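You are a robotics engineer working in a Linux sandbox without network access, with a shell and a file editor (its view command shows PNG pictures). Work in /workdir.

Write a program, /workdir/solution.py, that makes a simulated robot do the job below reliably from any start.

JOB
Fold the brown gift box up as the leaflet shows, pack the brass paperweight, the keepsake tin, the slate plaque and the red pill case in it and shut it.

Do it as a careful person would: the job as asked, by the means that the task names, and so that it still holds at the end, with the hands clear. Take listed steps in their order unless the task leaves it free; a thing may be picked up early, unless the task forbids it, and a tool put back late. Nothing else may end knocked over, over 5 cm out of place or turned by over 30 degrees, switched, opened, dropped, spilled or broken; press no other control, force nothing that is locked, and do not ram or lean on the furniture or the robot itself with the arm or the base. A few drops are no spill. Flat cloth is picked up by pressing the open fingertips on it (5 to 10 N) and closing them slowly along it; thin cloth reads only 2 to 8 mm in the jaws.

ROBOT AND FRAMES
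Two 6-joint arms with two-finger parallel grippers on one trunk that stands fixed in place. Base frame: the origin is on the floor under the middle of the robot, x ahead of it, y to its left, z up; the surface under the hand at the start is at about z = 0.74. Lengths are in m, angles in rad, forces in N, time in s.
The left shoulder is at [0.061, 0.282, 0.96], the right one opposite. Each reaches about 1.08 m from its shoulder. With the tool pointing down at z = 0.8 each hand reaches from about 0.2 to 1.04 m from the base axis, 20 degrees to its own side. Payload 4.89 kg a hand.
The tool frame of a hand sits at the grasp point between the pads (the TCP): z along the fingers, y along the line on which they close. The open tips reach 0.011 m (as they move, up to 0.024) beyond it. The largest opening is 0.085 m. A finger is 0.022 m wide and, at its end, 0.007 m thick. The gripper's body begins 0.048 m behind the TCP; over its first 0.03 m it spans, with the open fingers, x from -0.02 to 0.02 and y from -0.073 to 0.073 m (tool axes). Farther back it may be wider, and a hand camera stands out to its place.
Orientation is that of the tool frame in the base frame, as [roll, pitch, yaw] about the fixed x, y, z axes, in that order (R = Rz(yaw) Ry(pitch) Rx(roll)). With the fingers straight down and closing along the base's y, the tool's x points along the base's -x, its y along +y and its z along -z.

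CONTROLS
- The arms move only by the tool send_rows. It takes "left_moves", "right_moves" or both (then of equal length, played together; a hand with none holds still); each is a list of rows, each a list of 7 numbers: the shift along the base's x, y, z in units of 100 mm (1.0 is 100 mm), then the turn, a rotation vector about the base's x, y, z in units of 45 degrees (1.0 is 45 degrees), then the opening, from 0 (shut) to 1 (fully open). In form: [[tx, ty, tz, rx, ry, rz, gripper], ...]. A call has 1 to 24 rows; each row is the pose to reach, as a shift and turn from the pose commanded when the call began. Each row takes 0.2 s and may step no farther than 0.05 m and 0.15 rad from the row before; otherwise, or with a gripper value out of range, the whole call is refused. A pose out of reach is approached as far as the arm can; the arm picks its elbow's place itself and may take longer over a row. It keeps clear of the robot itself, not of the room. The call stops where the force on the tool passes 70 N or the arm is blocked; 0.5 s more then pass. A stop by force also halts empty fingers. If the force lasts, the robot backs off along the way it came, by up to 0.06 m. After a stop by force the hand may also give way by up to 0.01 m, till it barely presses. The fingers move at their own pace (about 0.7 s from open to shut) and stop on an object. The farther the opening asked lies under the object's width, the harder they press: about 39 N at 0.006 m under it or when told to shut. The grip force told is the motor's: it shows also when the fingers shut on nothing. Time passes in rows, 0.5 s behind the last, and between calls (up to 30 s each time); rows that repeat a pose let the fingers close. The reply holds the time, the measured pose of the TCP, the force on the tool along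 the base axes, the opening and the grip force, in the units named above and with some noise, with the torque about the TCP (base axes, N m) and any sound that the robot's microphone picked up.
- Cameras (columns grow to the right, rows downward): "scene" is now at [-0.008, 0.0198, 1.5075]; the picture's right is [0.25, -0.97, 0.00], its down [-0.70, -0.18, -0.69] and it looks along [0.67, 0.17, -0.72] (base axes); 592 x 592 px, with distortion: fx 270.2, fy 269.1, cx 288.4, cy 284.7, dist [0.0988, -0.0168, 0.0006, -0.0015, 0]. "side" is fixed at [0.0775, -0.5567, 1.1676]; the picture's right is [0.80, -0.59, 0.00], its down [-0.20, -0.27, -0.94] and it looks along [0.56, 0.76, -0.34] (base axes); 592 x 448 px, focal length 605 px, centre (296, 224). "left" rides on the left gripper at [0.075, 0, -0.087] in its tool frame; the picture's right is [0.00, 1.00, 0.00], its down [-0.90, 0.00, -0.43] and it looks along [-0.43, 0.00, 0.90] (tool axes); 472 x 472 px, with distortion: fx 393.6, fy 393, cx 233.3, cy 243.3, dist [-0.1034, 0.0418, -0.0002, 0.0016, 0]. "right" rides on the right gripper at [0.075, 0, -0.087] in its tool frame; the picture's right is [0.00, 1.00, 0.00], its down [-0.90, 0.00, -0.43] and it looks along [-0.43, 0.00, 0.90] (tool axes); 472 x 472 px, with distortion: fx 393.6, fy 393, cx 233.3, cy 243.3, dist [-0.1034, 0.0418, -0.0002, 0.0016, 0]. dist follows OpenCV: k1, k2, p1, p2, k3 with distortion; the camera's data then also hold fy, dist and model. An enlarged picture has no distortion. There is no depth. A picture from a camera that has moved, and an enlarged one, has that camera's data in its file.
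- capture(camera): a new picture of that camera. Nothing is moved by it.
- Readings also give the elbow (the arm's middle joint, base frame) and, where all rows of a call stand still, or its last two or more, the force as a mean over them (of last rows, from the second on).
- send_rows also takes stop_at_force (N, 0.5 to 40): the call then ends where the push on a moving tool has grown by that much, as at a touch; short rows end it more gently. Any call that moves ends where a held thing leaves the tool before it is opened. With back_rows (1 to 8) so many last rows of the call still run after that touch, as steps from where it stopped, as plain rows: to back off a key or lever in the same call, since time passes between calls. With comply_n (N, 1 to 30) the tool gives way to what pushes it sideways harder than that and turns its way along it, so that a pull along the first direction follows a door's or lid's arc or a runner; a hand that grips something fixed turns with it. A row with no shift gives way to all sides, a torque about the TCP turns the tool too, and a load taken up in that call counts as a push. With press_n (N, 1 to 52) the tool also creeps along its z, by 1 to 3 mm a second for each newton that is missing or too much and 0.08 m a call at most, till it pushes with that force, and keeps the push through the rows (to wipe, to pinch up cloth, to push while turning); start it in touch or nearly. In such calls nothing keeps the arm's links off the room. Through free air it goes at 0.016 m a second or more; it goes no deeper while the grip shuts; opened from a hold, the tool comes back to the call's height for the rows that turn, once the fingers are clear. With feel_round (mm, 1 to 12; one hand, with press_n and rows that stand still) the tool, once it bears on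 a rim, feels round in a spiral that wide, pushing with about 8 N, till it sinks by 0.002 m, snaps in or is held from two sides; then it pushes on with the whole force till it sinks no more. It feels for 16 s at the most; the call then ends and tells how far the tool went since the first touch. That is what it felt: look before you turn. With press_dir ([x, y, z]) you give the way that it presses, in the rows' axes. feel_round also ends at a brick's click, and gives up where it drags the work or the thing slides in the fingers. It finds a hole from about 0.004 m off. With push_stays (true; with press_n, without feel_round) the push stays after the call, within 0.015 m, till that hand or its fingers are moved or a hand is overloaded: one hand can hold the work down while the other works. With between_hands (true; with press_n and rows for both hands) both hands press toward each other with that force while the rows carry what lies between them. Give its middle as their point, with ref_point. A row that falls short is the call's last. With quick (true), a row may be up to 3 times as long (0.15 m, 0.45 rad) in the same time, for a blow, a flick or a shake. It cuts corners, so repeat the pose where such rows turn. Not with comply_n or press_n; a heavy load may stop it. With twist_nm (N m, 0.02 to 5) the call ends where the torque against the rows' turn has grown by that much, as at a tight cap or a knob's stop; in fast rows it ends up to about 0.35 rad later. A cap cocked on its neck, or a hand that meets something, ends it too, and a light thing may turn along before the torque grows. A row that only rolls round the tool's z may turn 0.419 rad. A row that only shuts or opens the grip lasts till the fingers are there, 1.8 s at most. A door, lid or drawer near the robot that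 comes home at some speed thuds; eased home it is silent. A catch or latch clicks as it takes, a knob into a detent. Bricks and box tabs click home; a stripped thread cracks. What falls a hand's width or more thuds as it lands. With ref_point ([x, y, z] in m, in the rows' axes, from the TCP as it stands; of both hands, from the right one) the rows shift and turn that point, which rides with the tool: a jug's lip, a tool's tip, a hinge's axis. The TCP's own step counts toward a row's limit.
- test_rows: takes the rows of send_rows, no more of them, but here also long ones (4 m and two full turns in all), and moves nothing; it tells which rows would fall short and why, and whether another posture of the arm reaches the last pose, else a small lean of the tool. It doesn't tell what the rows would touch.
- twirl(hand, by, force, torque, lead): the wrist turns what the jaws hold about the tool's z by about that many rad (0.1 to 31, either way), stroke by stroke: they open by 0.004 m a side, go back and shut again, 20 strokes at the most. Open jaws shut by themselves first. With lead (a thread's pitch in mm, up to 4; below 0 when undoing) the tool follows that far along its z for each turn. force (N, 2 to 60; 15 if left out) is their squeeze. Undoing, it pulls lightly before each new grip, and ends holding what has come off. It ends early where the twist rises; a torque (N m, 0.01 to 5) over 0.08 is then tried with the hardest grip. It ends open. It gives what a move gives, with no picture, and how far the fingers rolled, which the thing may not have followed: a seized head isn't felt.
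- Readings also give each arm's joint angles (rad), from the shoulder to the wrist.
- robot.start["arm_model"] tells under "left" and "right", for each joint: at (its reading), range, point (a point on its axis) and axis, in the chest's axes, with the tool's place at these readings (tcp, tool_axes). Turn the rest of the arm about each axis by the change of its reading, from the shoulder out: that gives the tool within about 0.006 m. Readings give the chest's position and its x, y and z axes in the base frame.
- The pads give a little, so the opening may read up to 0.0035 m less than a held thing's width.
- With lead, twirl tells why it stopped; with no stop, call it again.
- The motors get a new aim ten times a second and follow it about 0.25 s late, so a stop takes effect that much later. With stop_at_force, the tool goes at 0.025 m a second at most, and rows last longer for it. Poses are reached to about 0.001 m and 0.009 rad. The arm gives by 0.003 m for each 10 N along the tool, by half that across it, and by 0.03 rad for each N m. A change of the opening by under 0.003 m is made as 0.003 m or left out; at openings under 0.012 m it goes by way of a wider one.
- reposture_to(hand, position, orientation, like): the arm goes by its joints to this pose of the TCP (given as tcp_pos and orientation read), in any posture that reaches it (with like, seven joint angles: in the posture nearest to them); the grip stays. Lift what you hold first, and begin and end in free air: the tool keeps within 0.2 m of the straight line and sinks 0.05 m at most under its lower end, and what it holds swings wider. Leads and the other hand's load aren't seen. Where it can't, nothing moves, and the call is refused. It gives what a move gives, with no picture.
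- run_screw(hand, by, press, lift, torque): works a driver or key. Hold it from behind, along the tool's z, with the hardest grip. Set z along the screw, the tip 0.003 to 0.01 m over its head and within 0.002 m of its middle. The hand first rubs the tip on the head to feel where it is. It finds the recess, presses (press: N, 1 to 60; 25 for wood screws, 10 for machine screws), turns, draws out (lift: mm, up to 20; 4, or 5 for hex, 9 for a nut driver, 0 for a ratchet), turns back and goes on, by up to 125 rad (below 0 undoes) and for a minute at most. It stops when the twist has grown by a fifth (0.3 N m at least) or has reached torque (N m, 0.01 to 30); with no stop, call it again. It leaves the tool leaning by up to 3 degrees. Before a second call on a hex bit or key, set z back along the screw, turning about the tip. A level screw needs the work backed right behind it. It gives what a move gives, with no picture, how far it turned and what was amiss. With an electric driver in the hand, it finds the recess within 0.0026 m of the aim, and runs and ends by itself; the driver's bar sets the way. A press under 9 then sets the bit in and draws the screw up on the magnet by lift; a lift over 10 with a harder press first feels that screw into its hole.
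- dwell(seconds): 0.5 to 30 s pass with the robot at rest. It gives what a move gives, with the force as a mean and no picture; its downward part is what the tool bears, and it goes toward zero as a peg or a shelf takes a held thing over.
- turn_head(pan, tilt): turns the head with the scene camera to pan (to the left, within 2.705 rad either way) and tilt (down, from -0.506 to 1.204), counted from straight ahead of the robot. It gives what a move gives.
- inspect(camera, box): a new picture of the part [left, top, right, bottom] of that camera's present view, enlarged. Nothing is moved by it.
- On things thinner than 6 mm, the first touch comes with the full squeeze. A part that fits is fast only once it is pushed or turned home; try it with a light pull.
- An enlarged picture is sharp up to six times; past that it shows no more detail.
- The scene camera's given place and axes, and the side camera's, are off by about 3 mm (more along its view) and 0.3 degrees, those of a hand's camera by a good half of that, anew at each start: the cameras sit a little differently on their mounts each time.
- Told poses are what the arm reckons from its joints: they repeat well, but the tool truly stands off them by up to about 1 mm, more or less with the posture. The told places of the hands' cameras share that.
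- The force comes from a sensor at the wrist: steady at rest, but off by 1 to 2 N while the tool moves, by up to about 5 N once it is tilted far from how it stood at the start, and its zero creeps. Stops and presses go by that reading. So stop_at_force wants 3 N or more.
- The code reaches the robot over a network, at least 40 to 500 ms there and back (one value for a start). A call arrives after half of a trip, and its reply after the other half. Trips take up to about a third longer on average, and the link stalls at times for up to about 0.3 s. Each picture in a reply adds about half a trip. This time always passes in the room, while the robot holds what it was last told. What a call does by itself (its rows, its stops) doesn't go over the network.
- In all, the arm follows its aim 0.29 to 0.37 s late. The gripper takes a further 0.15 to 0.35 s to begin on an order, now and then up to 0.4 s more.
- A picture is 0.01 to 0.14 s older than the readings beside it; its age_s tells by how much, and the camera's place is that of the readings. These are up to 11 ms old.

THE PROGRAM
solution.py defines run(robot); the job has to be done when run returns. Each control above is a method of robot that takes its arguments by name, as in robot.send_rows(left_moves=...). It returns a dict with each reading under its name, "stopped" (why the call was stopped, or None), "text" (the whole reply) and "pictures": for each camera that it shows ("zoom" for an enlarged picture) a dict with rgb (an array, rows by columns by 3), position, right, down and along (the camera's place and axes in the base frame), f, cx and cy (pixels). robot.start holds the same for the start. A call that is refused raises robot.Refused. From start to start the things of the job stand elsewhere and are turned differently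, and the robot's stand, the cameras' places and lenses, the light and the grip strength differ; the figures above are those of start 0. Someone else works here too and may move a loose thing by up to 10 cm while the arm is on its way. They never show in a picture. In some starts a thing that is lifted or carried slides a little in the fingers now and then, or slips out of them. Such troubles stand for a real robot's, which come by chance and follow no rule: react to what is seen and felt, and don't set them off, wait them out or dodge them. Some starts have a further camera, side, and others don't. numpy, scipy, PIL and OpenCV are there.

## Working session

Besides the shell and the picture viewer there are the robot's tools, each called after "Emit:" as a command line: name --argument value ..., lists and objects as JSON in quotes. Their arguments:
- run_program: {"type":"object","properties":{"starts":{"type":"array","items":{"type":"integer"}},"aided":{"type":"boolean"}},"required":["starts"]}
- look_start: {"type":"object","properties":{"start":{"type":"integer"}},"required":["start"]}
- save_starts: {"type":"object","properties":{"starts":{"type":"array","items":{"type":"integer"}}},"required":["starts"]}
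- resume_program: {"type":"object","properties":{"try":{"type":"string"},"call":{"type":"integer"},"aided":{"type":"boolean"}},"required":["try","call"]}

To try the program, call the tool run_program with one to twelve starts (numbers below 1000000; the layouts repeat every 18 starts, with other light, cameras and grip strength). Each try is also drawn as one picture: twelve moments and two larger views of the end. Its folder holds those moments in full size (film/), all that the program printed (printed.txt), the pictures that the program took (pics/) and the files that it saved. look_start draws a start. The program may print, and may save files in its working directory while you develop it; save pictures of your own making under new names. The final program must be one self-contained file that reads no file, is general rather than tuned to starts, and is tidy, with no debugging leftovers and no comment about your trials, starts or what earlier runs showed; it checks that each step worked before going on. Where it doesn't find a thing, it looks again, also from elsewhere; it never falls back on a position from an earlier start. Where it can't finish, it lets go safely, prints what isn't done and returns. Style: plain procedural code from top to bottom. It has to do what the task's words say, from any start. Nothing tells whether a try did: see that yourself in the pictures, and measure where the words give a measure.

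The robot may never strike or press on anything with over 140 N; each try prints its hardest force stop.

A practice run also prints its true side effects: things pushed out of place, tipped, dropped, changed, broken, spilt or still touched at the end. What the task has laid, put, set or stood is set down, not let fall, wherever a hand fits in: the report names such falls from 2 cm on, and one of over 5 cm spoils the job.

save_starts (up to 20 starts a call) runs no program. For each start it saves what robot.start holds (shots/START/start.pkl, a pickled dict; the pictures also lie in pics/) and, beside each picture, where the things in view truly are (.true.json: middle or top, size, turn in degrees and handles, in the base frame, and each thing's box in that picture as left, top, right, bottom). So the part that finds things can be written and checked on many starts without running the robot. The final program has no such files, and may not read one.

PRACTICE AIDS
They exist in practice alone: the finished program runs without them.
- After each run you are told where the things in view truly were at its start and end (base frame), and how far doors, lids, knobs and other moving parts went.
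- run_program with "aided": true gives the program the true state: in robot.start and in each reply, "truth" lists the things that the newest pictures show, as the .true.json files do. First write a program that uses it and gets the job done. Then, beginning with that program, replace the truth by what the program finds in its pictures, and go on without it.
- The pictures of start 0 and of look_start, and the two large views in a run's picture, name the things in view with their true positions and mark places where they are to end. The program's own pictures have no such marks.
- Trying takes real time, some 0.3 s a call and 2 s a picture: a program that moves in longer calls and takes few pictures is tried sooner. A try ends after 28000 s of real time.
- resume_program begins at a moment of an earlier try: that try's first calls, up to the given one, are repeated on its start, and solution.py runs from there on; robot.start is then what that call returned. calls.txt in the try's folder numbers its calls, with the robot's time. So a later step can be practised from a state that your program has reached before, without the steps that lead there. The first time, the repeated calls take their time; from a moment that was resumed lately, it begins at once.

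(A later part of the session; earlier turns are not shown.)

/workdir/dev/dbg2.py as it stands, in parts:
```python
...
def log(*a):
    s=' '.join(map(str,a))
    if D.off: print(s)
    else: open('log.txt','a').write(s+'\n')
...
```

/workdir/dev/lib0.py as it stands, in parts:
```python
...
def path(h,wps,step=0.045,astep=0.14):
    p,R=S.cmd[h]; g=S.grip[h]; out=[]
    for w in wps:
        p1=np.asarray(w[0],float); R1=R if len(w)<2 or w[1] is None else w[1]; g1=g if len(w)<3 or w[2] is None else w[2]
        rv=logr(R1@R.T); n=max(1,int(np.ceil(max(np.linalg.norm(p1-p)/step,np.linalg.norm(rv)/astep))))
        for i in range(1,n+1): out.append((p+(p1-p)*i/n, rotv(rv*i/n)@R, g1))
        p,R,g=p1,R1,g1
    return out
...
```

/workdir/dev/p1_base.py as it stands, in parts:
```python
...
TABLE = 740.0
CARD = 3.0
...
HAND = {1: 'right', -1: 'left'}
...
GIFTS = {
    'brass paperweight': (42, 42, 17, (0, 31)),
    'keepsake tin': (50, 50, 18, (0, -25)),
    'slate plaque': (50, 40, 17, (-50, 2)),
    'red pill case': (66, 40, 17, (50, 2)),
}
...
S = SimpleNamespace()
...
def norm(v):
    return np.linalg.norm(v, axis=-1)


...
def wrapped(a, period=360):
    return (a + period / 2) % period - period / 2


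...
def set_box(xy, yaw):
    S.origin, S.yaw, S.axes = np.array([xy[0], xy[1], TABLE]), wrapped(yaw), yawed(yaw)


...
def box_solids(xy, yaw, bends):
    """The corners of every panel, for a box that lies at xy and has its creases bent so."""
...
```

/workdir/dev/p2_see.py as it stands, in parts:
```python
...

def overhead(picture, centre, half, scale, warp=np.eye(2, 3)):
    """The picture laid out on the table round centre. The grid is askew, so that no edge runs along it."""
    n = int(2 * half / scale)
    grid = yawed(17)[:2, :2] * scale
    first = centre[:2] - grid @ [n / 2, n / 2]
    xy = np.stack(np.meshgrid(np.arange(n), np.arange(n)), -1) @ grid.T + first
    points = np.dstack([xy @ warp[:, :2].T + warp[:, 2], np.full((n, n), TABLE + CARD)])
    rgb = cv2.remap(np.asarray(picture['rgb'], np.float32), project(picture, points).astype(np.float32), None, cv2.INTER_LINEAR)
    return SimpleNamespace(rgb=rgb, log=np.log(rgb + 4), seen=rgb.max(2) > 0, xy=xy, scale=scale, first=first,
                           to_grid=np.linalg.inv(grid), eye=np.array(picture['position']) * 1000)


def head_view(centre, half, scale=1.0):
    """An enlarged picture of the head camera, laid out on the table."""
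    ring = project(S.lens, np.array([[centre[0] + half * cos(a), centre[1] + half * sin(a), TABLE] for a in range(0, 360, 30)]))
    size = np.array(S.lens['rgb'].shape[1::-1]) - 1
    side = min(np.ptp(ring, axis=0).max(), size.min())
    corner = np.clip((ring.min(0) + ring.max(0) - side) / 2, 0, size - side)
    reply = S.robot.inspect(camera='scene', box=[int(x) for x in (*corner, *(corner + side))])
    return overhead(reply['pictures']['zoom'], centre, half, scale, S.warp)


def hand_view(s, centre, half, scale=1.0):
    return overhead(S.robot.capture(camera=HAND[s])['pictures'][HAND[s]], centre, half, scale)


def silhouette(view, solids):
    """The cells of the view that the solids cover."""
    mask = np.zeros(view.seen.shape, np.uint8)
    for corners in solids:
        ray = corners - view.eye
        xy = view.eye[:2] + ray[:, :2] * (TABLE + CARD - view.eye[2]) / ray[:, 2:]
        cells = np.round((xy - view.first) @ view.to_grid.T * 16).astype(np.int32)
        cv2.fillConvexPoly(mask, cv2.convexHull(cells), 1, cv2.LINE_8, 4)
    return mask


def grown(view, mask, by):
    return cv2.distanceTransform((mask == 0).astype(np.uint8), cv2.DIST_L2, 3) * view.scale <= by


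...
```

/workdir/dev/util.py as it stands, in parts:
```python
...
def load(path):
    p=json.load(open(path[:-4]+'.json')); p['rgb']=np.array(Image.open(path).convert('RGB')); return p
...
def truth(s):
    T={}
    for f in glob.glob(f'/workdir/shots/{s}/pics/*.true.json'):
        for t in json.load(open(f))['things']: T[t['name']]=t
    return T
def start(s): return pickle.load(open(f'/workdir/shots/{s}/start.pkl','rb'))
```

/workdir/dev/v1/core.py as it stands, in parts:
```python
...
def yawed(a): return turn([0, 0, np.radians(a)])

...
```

View /tmp/a.png

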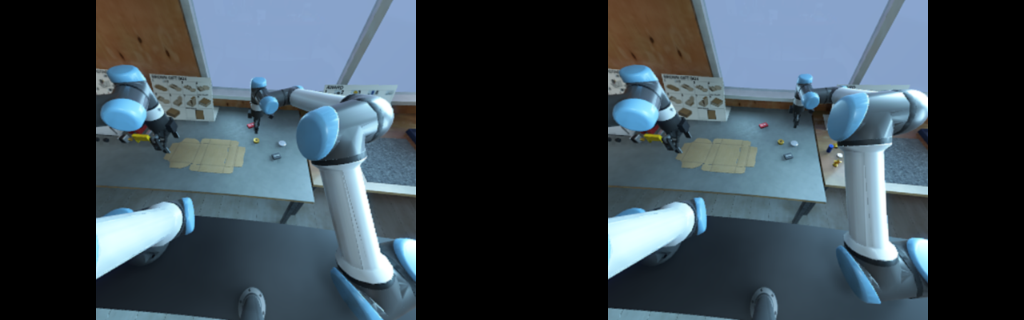

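```bash
cd /workdir/dev && python3 - <<'E'
s=open('p2_see.py').read()
s=s.replace('''def overhead(picture, centre, half, scale, warp=np.eye(2, 3)):
    """The picture laid out on the table round centre. The grid is askew, so that no edge runs along it."""''','''def overhead(picture, centre, half, scale, z=CARD, warp=np.eye(2, 3)):
    """The picture laid out on the level z round centre. The grid is askew, so that no edge runs along it."""''')
s=s.replace("np.full((n, n), TABLE + CARD)])","np.full((n, n), TABLE + z)])")
s=s.replace("xy=xy, scale=scale, first=first,\n                           to_grid","xy=xy, z=TABLE + z, scale=scale,\n                           first=first, to_grid")
s=s.replace("def head_view(centre, half, scale=1.0):","def head_view(centre, half, scale=1.0, z=CARD):").replace("centre, half, scale, S.warp)","centre, half, scale, z, S.warp)")
s=s.replace("def hand_view(s, centre, half, scale=1.0):","def hand_view(s, centre, half, scale=1.0, z=CARD):").replace("[HAND[s]], centre, half, scale)","[HAND[s]], centre, half, scale, z)")
s=s.replace("(TABLE + CARD - view.eye[2])","(view.z - view.eye[2])")
s+='''
def blurred(view, image, by):
    return cv2.GaussianBlur(image.astype(np.float32), (0, 0), max(0.6, by / view.scale))


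def slopes(view, blur):
    """The change of the colours' logarithms for each mm, along the columns and along the rows."""
    image = blurred(view, view.log, blur)
    return [cv2.Sobel(image, -1, dx, 1 - dx, scale=1 / 8 / view.scale) for dx in (1, 0)]


def bare_table(view):
    """The cells of plain table top that hang together with those round the box."""
    across, along = slopes(view, 2)
    plain = (np.sqrt((across ** 2 + along ** 2).mean(2)) < 0.007) & view.seen
    plain = ~grown(view, ~plain, 5)
    box = silhouette(view, box_solids(S.origin, S.yaw, S.bends))
    labels = cv2.connectedComponents((plain & (box == 0)).astype(np.uint8), connectivity=4)[1]
    counts = np.bincount(labels[grown(view, box, 50)])
    counts[0] = 0
    return np.isin(labels, np.flatnonzero(counts > 0.1 * counts.sum()))


def match_gift(view, name, allowed, yaws):
    """Where, among the allowed cells, the gift's outline and colour match best: (match, xy, yaw)."""
    length, width, _, _ = GIFTS[name]
    across, along = slopes(view, 0.7)
    xx, yy, xy = (across ** 2).mean(2), (along ** 2).mean(2), (across * along).mean(2)
    strength = xx + yy + 0.012 ** 2
    edges = (xx - yy) / strength, 2 * xy / strength
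    tint = view.log - np.median(view.log[view.seen], axis=0)
    red = np.clip((tint[..., 0] - tint[..., 1] - 0.3) / 0.3, 0, 1)
    yellow = np.clip((tint[..., 1] - tint[..., 2] - 0.3) / 0.2, 0, 1) * (1 - red)
    grey = np.clip(2 - (tint[..., 0] - tint[..., 2] - S.grey(view)) / 0.17, 0, 1)
    colour = {'red pill case': red, 'brass paperweight': yellow}.get(name, grey)
    colour = np.minimum(1, blurred(view, colour, width / 4) * 2) * allowed
    n = int(length * 0.75 / view.scale)
    offsets = view.xy[:2 * n + 1, :2 * n + 1] - view.xy[n, n]
    best = (0, None, None)
    for yaw in yaws if length > width else [0]:
        local = np.abs(offsets @ yawed(yaw)[:2, :2]) - [length / 2, width / 2]
        outside = local.max(2) if length > width else norm(offsets) - length / 2
        rim = np.exp(-0.5 * ((outside + 0.5) / max(1.0, view.scale * 0.7)) ** 2)
        angle = 2 * np.arctan2(*np.gradient(outside))
        match = sum(cv2.filter2D(e, -1, (rim * f(angle) / rim.sum()).astype(np.float32)) for e, f in zip(edges, (np.cos, np.sin)))
        _, score, _, (column, row) = cv2.minMaxLoc(match * colour)
        if score > best[0]:
            best = score, view.xy[row, column], yaw
    return best

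'''
s=s.replace(" - S.grey(view))",")")
open('p2_see.py','w').write(s)
E
cat > /tmp/t3.py <<'E'
import sys,time,glob; sys.path.insert(0,'/workdir/dev'); import util
for f in ('p1_base','p2_see'): exec(open('/workdir/dev/%s.py'%f).read())
np.set_printoptions(suppress=True,precision=1)
ims=[]
def ld(f):
    p=util.load(f)
    for k in ('position','right','down','along'): p[k]=np.array(p[k])
    return p
for s,p in [(s,ld('/workdir/runs/035_start%d/pics/005_zoom.png'%s)) for s in (0,10,14,15)]+[(s,util.start(s)['pictures']['scene']) for s in range(18)]:
    T=util.truth(s); b=T['brown gift box']; S.bends={}; set_box(np.array(b['centre'][:2])*1e3,b['yaw'])
    t=time.time(); v=overhead(p,np.array([620,-50.]),400,1.5,17); bare=bare_table(v)
    hull=cv2.convexHull(cv2.findNonZero(bare.astype(np.uint8))); al=cv2.fillConvexPoly(np.zeros(bare.shape,np.uint8),hull,1)
    out=[]
    for n in GIFTS:
        m,xy,yaw=match_gift(v,n,al,range(0,180,6)); out.append('%.2f %s %s'%(m,xy-np.array(T[n]['centre'][:2])*1e3,'%d'%wrapped(yaw-T[n]['yaw'],180) if 'p' in n[4:7] and 'bra' not in n else ''))
    print(s,' | '.join(out),round(time.time()-t,1))
    im=v.rgb[...,::-1].copy(); im[bare]=im[bare]*.7+np.array([0,70,0]); cv2.polylines(im,[hull],True,(0,0,255),2); ims.append(cv2.resize(im.astype(np.uint8),(230,230),interpolation=cv2.INTER_AREA))
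ims+=[ims[0]*0]*2; cv2.imwrite('/tmp/a.png',np.vstack([np.hstack(ims[i:i+6]) for i in range(0,24,6)]))
for s in (0,10,14,15):
    T=util.truth(s); h=[f for f in sorted(glob.glob('/workdir/runs/035_start%d/pics/*.png'%s)) if ('right' in f or 'left' in f) and '000_' not in f][:4]; out=[]
    for n,f in zip(GIFTS,h):
        c=np.array(T[n]['centre'][:2])*1e3; t=time.time(); v=overhead(ld(f),c,100,.6,17); m,xy,yaw=match_gift(v,n,1,T[n]['yaw']+np.arange(-12,13,2))
        out.append('%.2f %s %d'%(m,xy-c,wrapped(yaw-T[n]['yaw'],180) if GIFTS[n][0]>GIFTS[n][1] else 0))
    print(s,' | '.join(out),round(time.time()-t,1))
E
python3 /tmp/t3.py
```

```text
0 0.93 [2.6 3.6]  | 0.95 [3.  4.1]  | 0.81 [2.6 3.5] 1 | 0.82 [1.  4.3] -2 1.6
10 0.92 [ 3.8 -2.2]  | 0.94 [ 8.  -2.4]  | 0.77 [ 6.6 -1.2] -1 | 0.84 [4.5 0.2] -1 1.6
14 0.92 [0.4 6.9]  | 0.96 [2.4 8.7]  | 0.75 [1.4 9.1] 0 | 0.86 [2.7 7.3] 3 1.6
15 0.93 [-1.   0.2]  | 0.96 [-0.4 -1.5]  | 0.67 [-1.7  0.7] 3 | 0.87 [-2.1  0.4] 1 1.6
0 0.81 [4.  4.1]  | 0.92 [4.5 4.5]  | 0.78 [3.6 5.3] 1 | 0.70 [5.3 5.6] -2 1.6
1 0.82 [-0.6  0.4]  | 0.95 [0.9 2.1]  | 0.50 [-316.1   59.2] -78 | 0.70 [0.8 0.9] -1 1.6
2 0.81 [-1.4  5.4]  | 0.94 [0.1 4. ]  | 0.62 [0.2 6.1] 3 | 0.71 [-3.5  7.1] 6 1.6
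3 0.84 [-4.  3.]  | 0.93 [-2.2  2.2]  | 0.59 [136.8  43.3] 67 | 0.72 [-4.1  0.4] 4 1.6
4 0.80 [-4.6 -2.4]  | 0.93 [-2.7 -3.4]  | 0.61 [-2.7 -3.3] 0 | 0.74 [-3.7 -4.1] 4 1.6
5 0.89 [-0.7  3.4]  | 0.96 [1.5 3.2]  | 0.69 [0.7 3.4] -2 | 0.73 [-1.   5.9] -1 1.5
6 0.80 [5.8 1.2]  | 0.93 [5.2 1.7]  | 0.65 [4.4 2.7] -2 | 0.67 [ 7.4 -0.2] 2 1.5
7 0.82 [2.9 4.3]  | 0.95 [1.3 3.3]  | 0.70 [1.8 3.8] 2 | 0.75 [-0.4  6.4] 1 1.5
8 0.83 [-3.9  9.7]  | 0.91 [-3.3  9.7]  | 0.62 [ 49.1 312.2] -81 | 0.82 [-6.7 12.1] -3 1.5
9 0.82 [10.2  4. ]  | 0.92 [10.6  2.4]  | 0.61 [  9.6 124.4] 36 | 0.61 [11.5  4.4] -2 1.5
10 0.77 [ 3.8 -2.2]  | 0.91 [ 8.  -2.4]  | 0.61 [ 8.  -0.7] -1 | 0.78 [ 6.4 -0.8] 5 1.5
11 0.82 [-2.   7.4]  | 0.92 [-7.3 11.5]  | 0.70 [-5.4 10.8] 2 | 0.77 [-7.3 12.3] 3 1.6
12 0.86 [ 3.3 -1. ]  | 0.93 [ 4.2 -0.3]  | 0.58 [-103.8 -165.5] 16 | 0.76 [3.9 2. ] -3 1.6
13 0.81 [-8.2  7.3]  | 0.93 [-5.9  5.2]  | 0.57 [71.7 71.7] 11 | 0.77 [-10.9   4.6] -2 1.5
14 0.78 [ 5.7 10.1]  | 0.92 [3.9 9.1]  | 0.59 [  0.3 -74.3] 0 | 0.74 [4.6 6.3] 3 1.5
15 0.74 [-0.4  3.5]  | 0.92 [0.6 0.4]  | 0.52 [-217.9 -164.2] -3 | 0.71 [-0.1  4.2] 1 1.5
16 0.90 [-6.3  5.7]  | 0.95 [-6.1  3.3]  | 0.53 [-16.9   9.7] 1 | 0.77 [-7.7  4.6] 3 1.5
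17 0.85 [-2.5 -0.7]  | 0.95 [-0.8  0.5]  | 0.63 [-1.3 -0.3] 3 | 0.69 [-4.7  1.1] 2 1.5
0 0.93 [-1.6 -2. ] 0 | 0.93 [-1.7 -1.5] 0 | 0.71 [-2.2  2.1] 0 | 0.86 [ 1.9 -1. ] 0 0.2
10 0.94 [ 1.3 -3.1] 0 | 0.94 [ 1.7 -2.3] 0 | 0.70 [ 2.2 -2.1] 0 | 0.85 [ 3.2 -1.2] 0 0.2
14 0.94 [-0.9  0. ] 0 | 0.94 [-0.4  0.2] 0 | 0.68 [-1.3 -0.7] 0 | 0.87 [-0.  -0.9] 0 0.2
15 0.94 [0.2 0.4] 0 | 0.92 [ 1.1 -0.6] 0 | 0.70 [-0.2  1.5] 0 | 0.88 [-0.2 -0.4] 0 0.2
```

View /tmp/a.png

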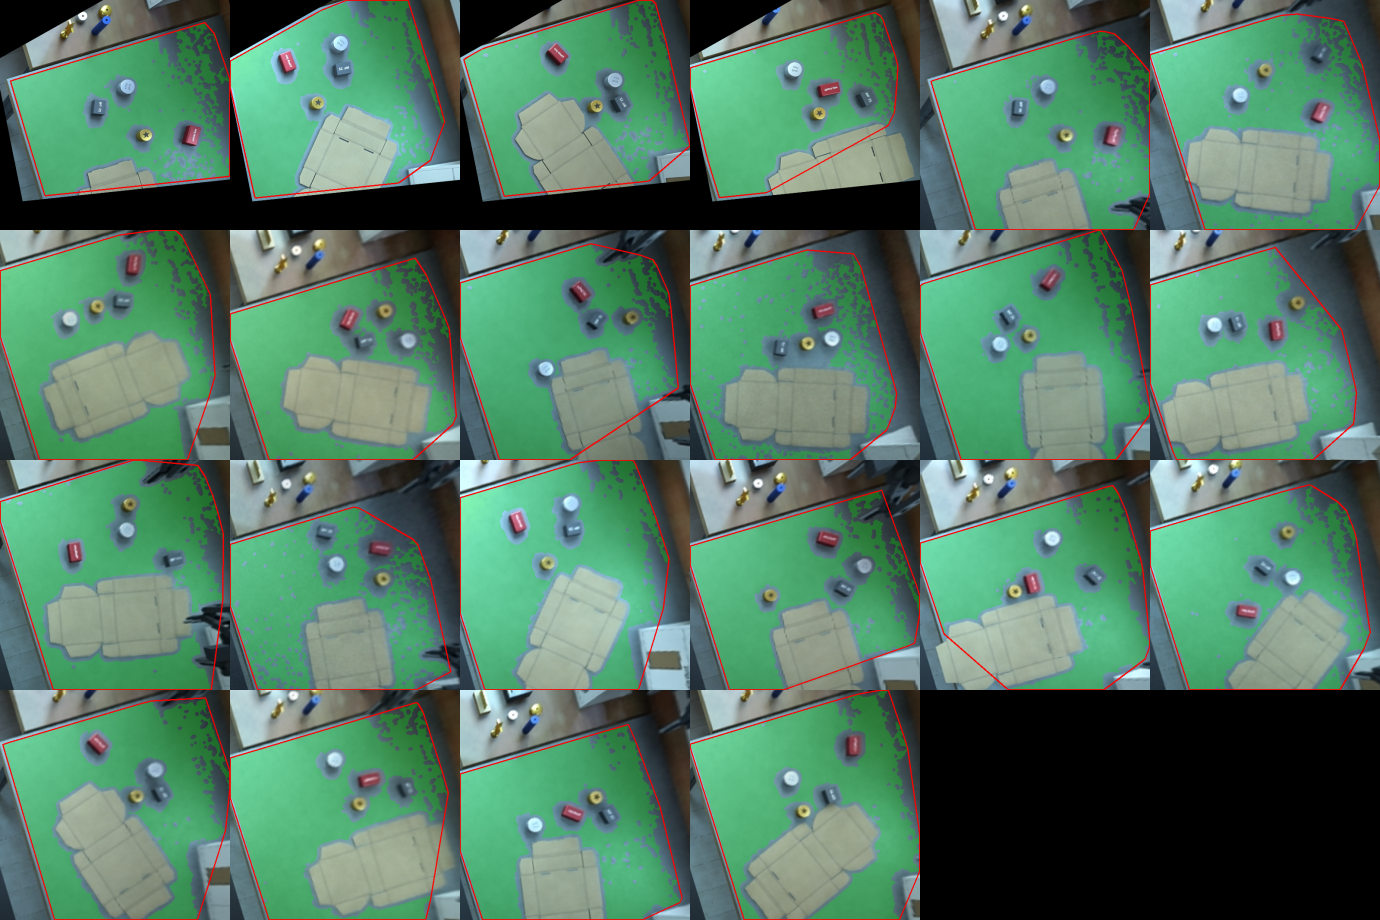

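```bash
cd /workdir; cut -c1-140 runs/034_start2/log.txt; echo; grep -h -B1 '!!' runs/029_start2/log.txt runs/030_start2/log.txt | cut -c1-120; head -12 runs/030_start2/log.txt | cut -c1-120
```

```text
#125 first|I=91 B=14 RS=90 LS=89 rb=85 lb=84 FL=44|470,61 y-90 t14|L-3,-4,25 R1,10,4 
#126 rest|FL=17|470,61 y-90 t14|L-2,-4,25 R0,0,0 
#129 over|FL=172|470,61 y-90 t14|L-2,-4,25 R-1,-0,4 
#131 flap|B=14 FL=103|470,61 y-90 t14|L-3,-4,25 R0,-0,-0 
#138 first|B=16 rw=40|471,62 y-90 t16|L-3,-3,27 R12,-1,4 
#139 rest|rw=15|471,62 y-90 t16|L-3,-4,28 R-0,0,0 
#142 over|rw=96|471,62 y-90 t16|L-3,-4,28 R4,0,-1 
#143 wing|B=16 FL=103 rw=52|471,62 y-90 t16|L-3,-4,28 R-0,-0,-0 
#150 first|lw=41|471,61 y-90 t17|L-13,-0,6 R4,-1,22 
#151 rest|lw=16|471,61 y-90 t17|L0,0,-0 R5,-2,23 
#154 over|lw=94|471,61 y-90 t17|L-3,-1,1 R4,-1,23 
#155 wing|B=17 FL=103 rw=52 lw=51|471,61 y-90 t17|L0,0,0 R4,-2,23 
#157 free|rw=52 lw=51|467,61 y-90 t0|L-0,0,0 R0,0,0 
#159 down|B=18|467,61 y-90 t0|L-1,-1,5 R-1,0,0 
#161 rest|rw=52 lw=51|467,61 y-90 t0|L0,0,0 R-0,0,0 
brass paperweight gap 41.300000000000004
  !! 166 stopped in row 2 (right hand): the held thing left the tool; the commanded pose is now the measured one 
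keepsake tin gap 48.800000000000004
#174 down||467,61 y-90 t0|L1,1,0 R-0,0,0 
#176 packed||467,61 y-90 t0|L1,0,0 R0,0,-0 
slate plaque gap 49.9
#184 down||467,61 y-90 t0|L0,0,0 R-0,0,-0 
#186 packed||467,61 y-90 t0|L0,0,0 R0,-0,-0 
red pill case gap 65.9
#194 down||467,61 y-90 t0|L0,1,0 R-0,0,-0 
#196 packed||467,61 y-90 t0|L0,0,0 R0,-0,-1 
brass paperweight gap 41.300000000000004
#204 down||467,61 y-90 t0|L0,0,0 R-1,1,-0 
#206 packed||467,61 y-90 t0|L0,0,0 R0,0,-0 
#215 ready|rw=52 lw=51|467,61 y-90 t0|L-0,0,0 R-0,-0,-0 
#217 squeeze|B=25 FL=103 rw=94 lw=92|468,61 y-90 t0|L-5,-0,-1 R4,-1,-2 
#220 up|L=16 FL=103 rw=93 lw=94|462,61 y-90 t0|L-3,0,-1 R2,0,-1 
#221 lid|L=32 FL=103 rw=93 lw=94|462,61 y-90 t0|L-3,0,-1 R2,-0,-1 
#222 lid|L=46 FL=103 rw=92 lw=94|462,61 y-90 t0|L-3,-0,0 R2,-0,-1 
#224 lid|L=61 FL=103 rw=92 lw=94|462,61 y-90 t0|L-3,-1,-0 R2,1,-1 
#225 above|L=63 FL=103 rw=88 lw=87|463,56 y-89 t0|L-0,-1,-1 R-1,-0,2 
#226 on|L=70 FL=102 rw=88 lw=88|463,56 y-89 t0|L-0,-1,-1 R-0,-0,2 
#227 let go|L=70 FL=102 rw=88 lw=88|463,56 y-89 t0|L-0,-1,-1 R1,0,1 
#228 press|B=90 L=92 FL=102 rw=88|463,56 y-89 t0|L-0,-1,-1 R-1,-2,3 
#231 off|L=92 FL=102 rw=88|463,56 y-89 t0|L0,-1,-1 R-0,0,-1 
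#233 end|L=92 FL=102 rw=88|463,56 y-89 t0|L-0,-1,-1 R0,0,-1 
[92.2]
#235 end|L=92 FL=102 rw=88|463,56 y-89 t0|L0,-1,-1 R-0,0,-1 
[92.2]
#237 end|L=92 FL=102 rw=88|463,56 y-89 t0|L0,-1,-1 R-0,0,-1 
[92.2]
#239 end|L=92 FL=102 rw=88|463,56 y-89 t0|L-0,-1,-1 R-0,0,-1 
[92.2]

keepsake tin gap 48.800000000000004
  !! 192 stopped in row 4 (right hand): the held thing left the tool; the commanded pose is now the measured one 
--
weight [-0.3 -0.3 -1. ]
  !! 208 stopped in row 5 (right hand): the held thing left the tool; the commanded pose is now the measured one 
--
red pill case gap 65.9
  !! 217 stopped in row 4 (right hand): the held thing left the tool; the commanded pose is now the measured one 
{'brass paperweight': (array([ 603., -203.]), 76.0), 'keepsake tin': (array([ 497., -188.]), -98.0), 'slate plaque': (ar
[467.4  48.8 740. ]
#171 first|T=88 B=32 RS=90 LS=89 rb=85 lb=84 FL=103 rw=97 lw=4|478,49 y-87 t32|L0,0,0 R1,-2,24 
#172 rest||478,49 y-87 t32|L-0,0,2 R1,-2,24 
#175 over|lw=4|478,49 y-87 t32|L-0,0,0 R1,-2,23 
#176 wing|B=32 FL=103 rw=96 lw=4|478,49 y-87 t32|L0,1,0 R1,-2,24 
#178 free|B=32 rw=96 lw=4|478,49 y-87 t32|L1,0,0 R-0,-0,-0 
#180 down|B=34 rw=96|466,49 y-87 t0|L-0,1,3 R-0,0,-0 
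#182 rest|B=34 rw=96 lw=4|466,49 y-87 t0|L0,0,0 R-0,-0,-0 
{'brass paperweight': (array([ 603., -203.]), 76.0), 'keepsake tin': (array([ 497., -188.]), -98.0), 'slate plaque': (ar
brass paperweight gap 41.7
weight [ 0.3  0.1 -2.4]
```

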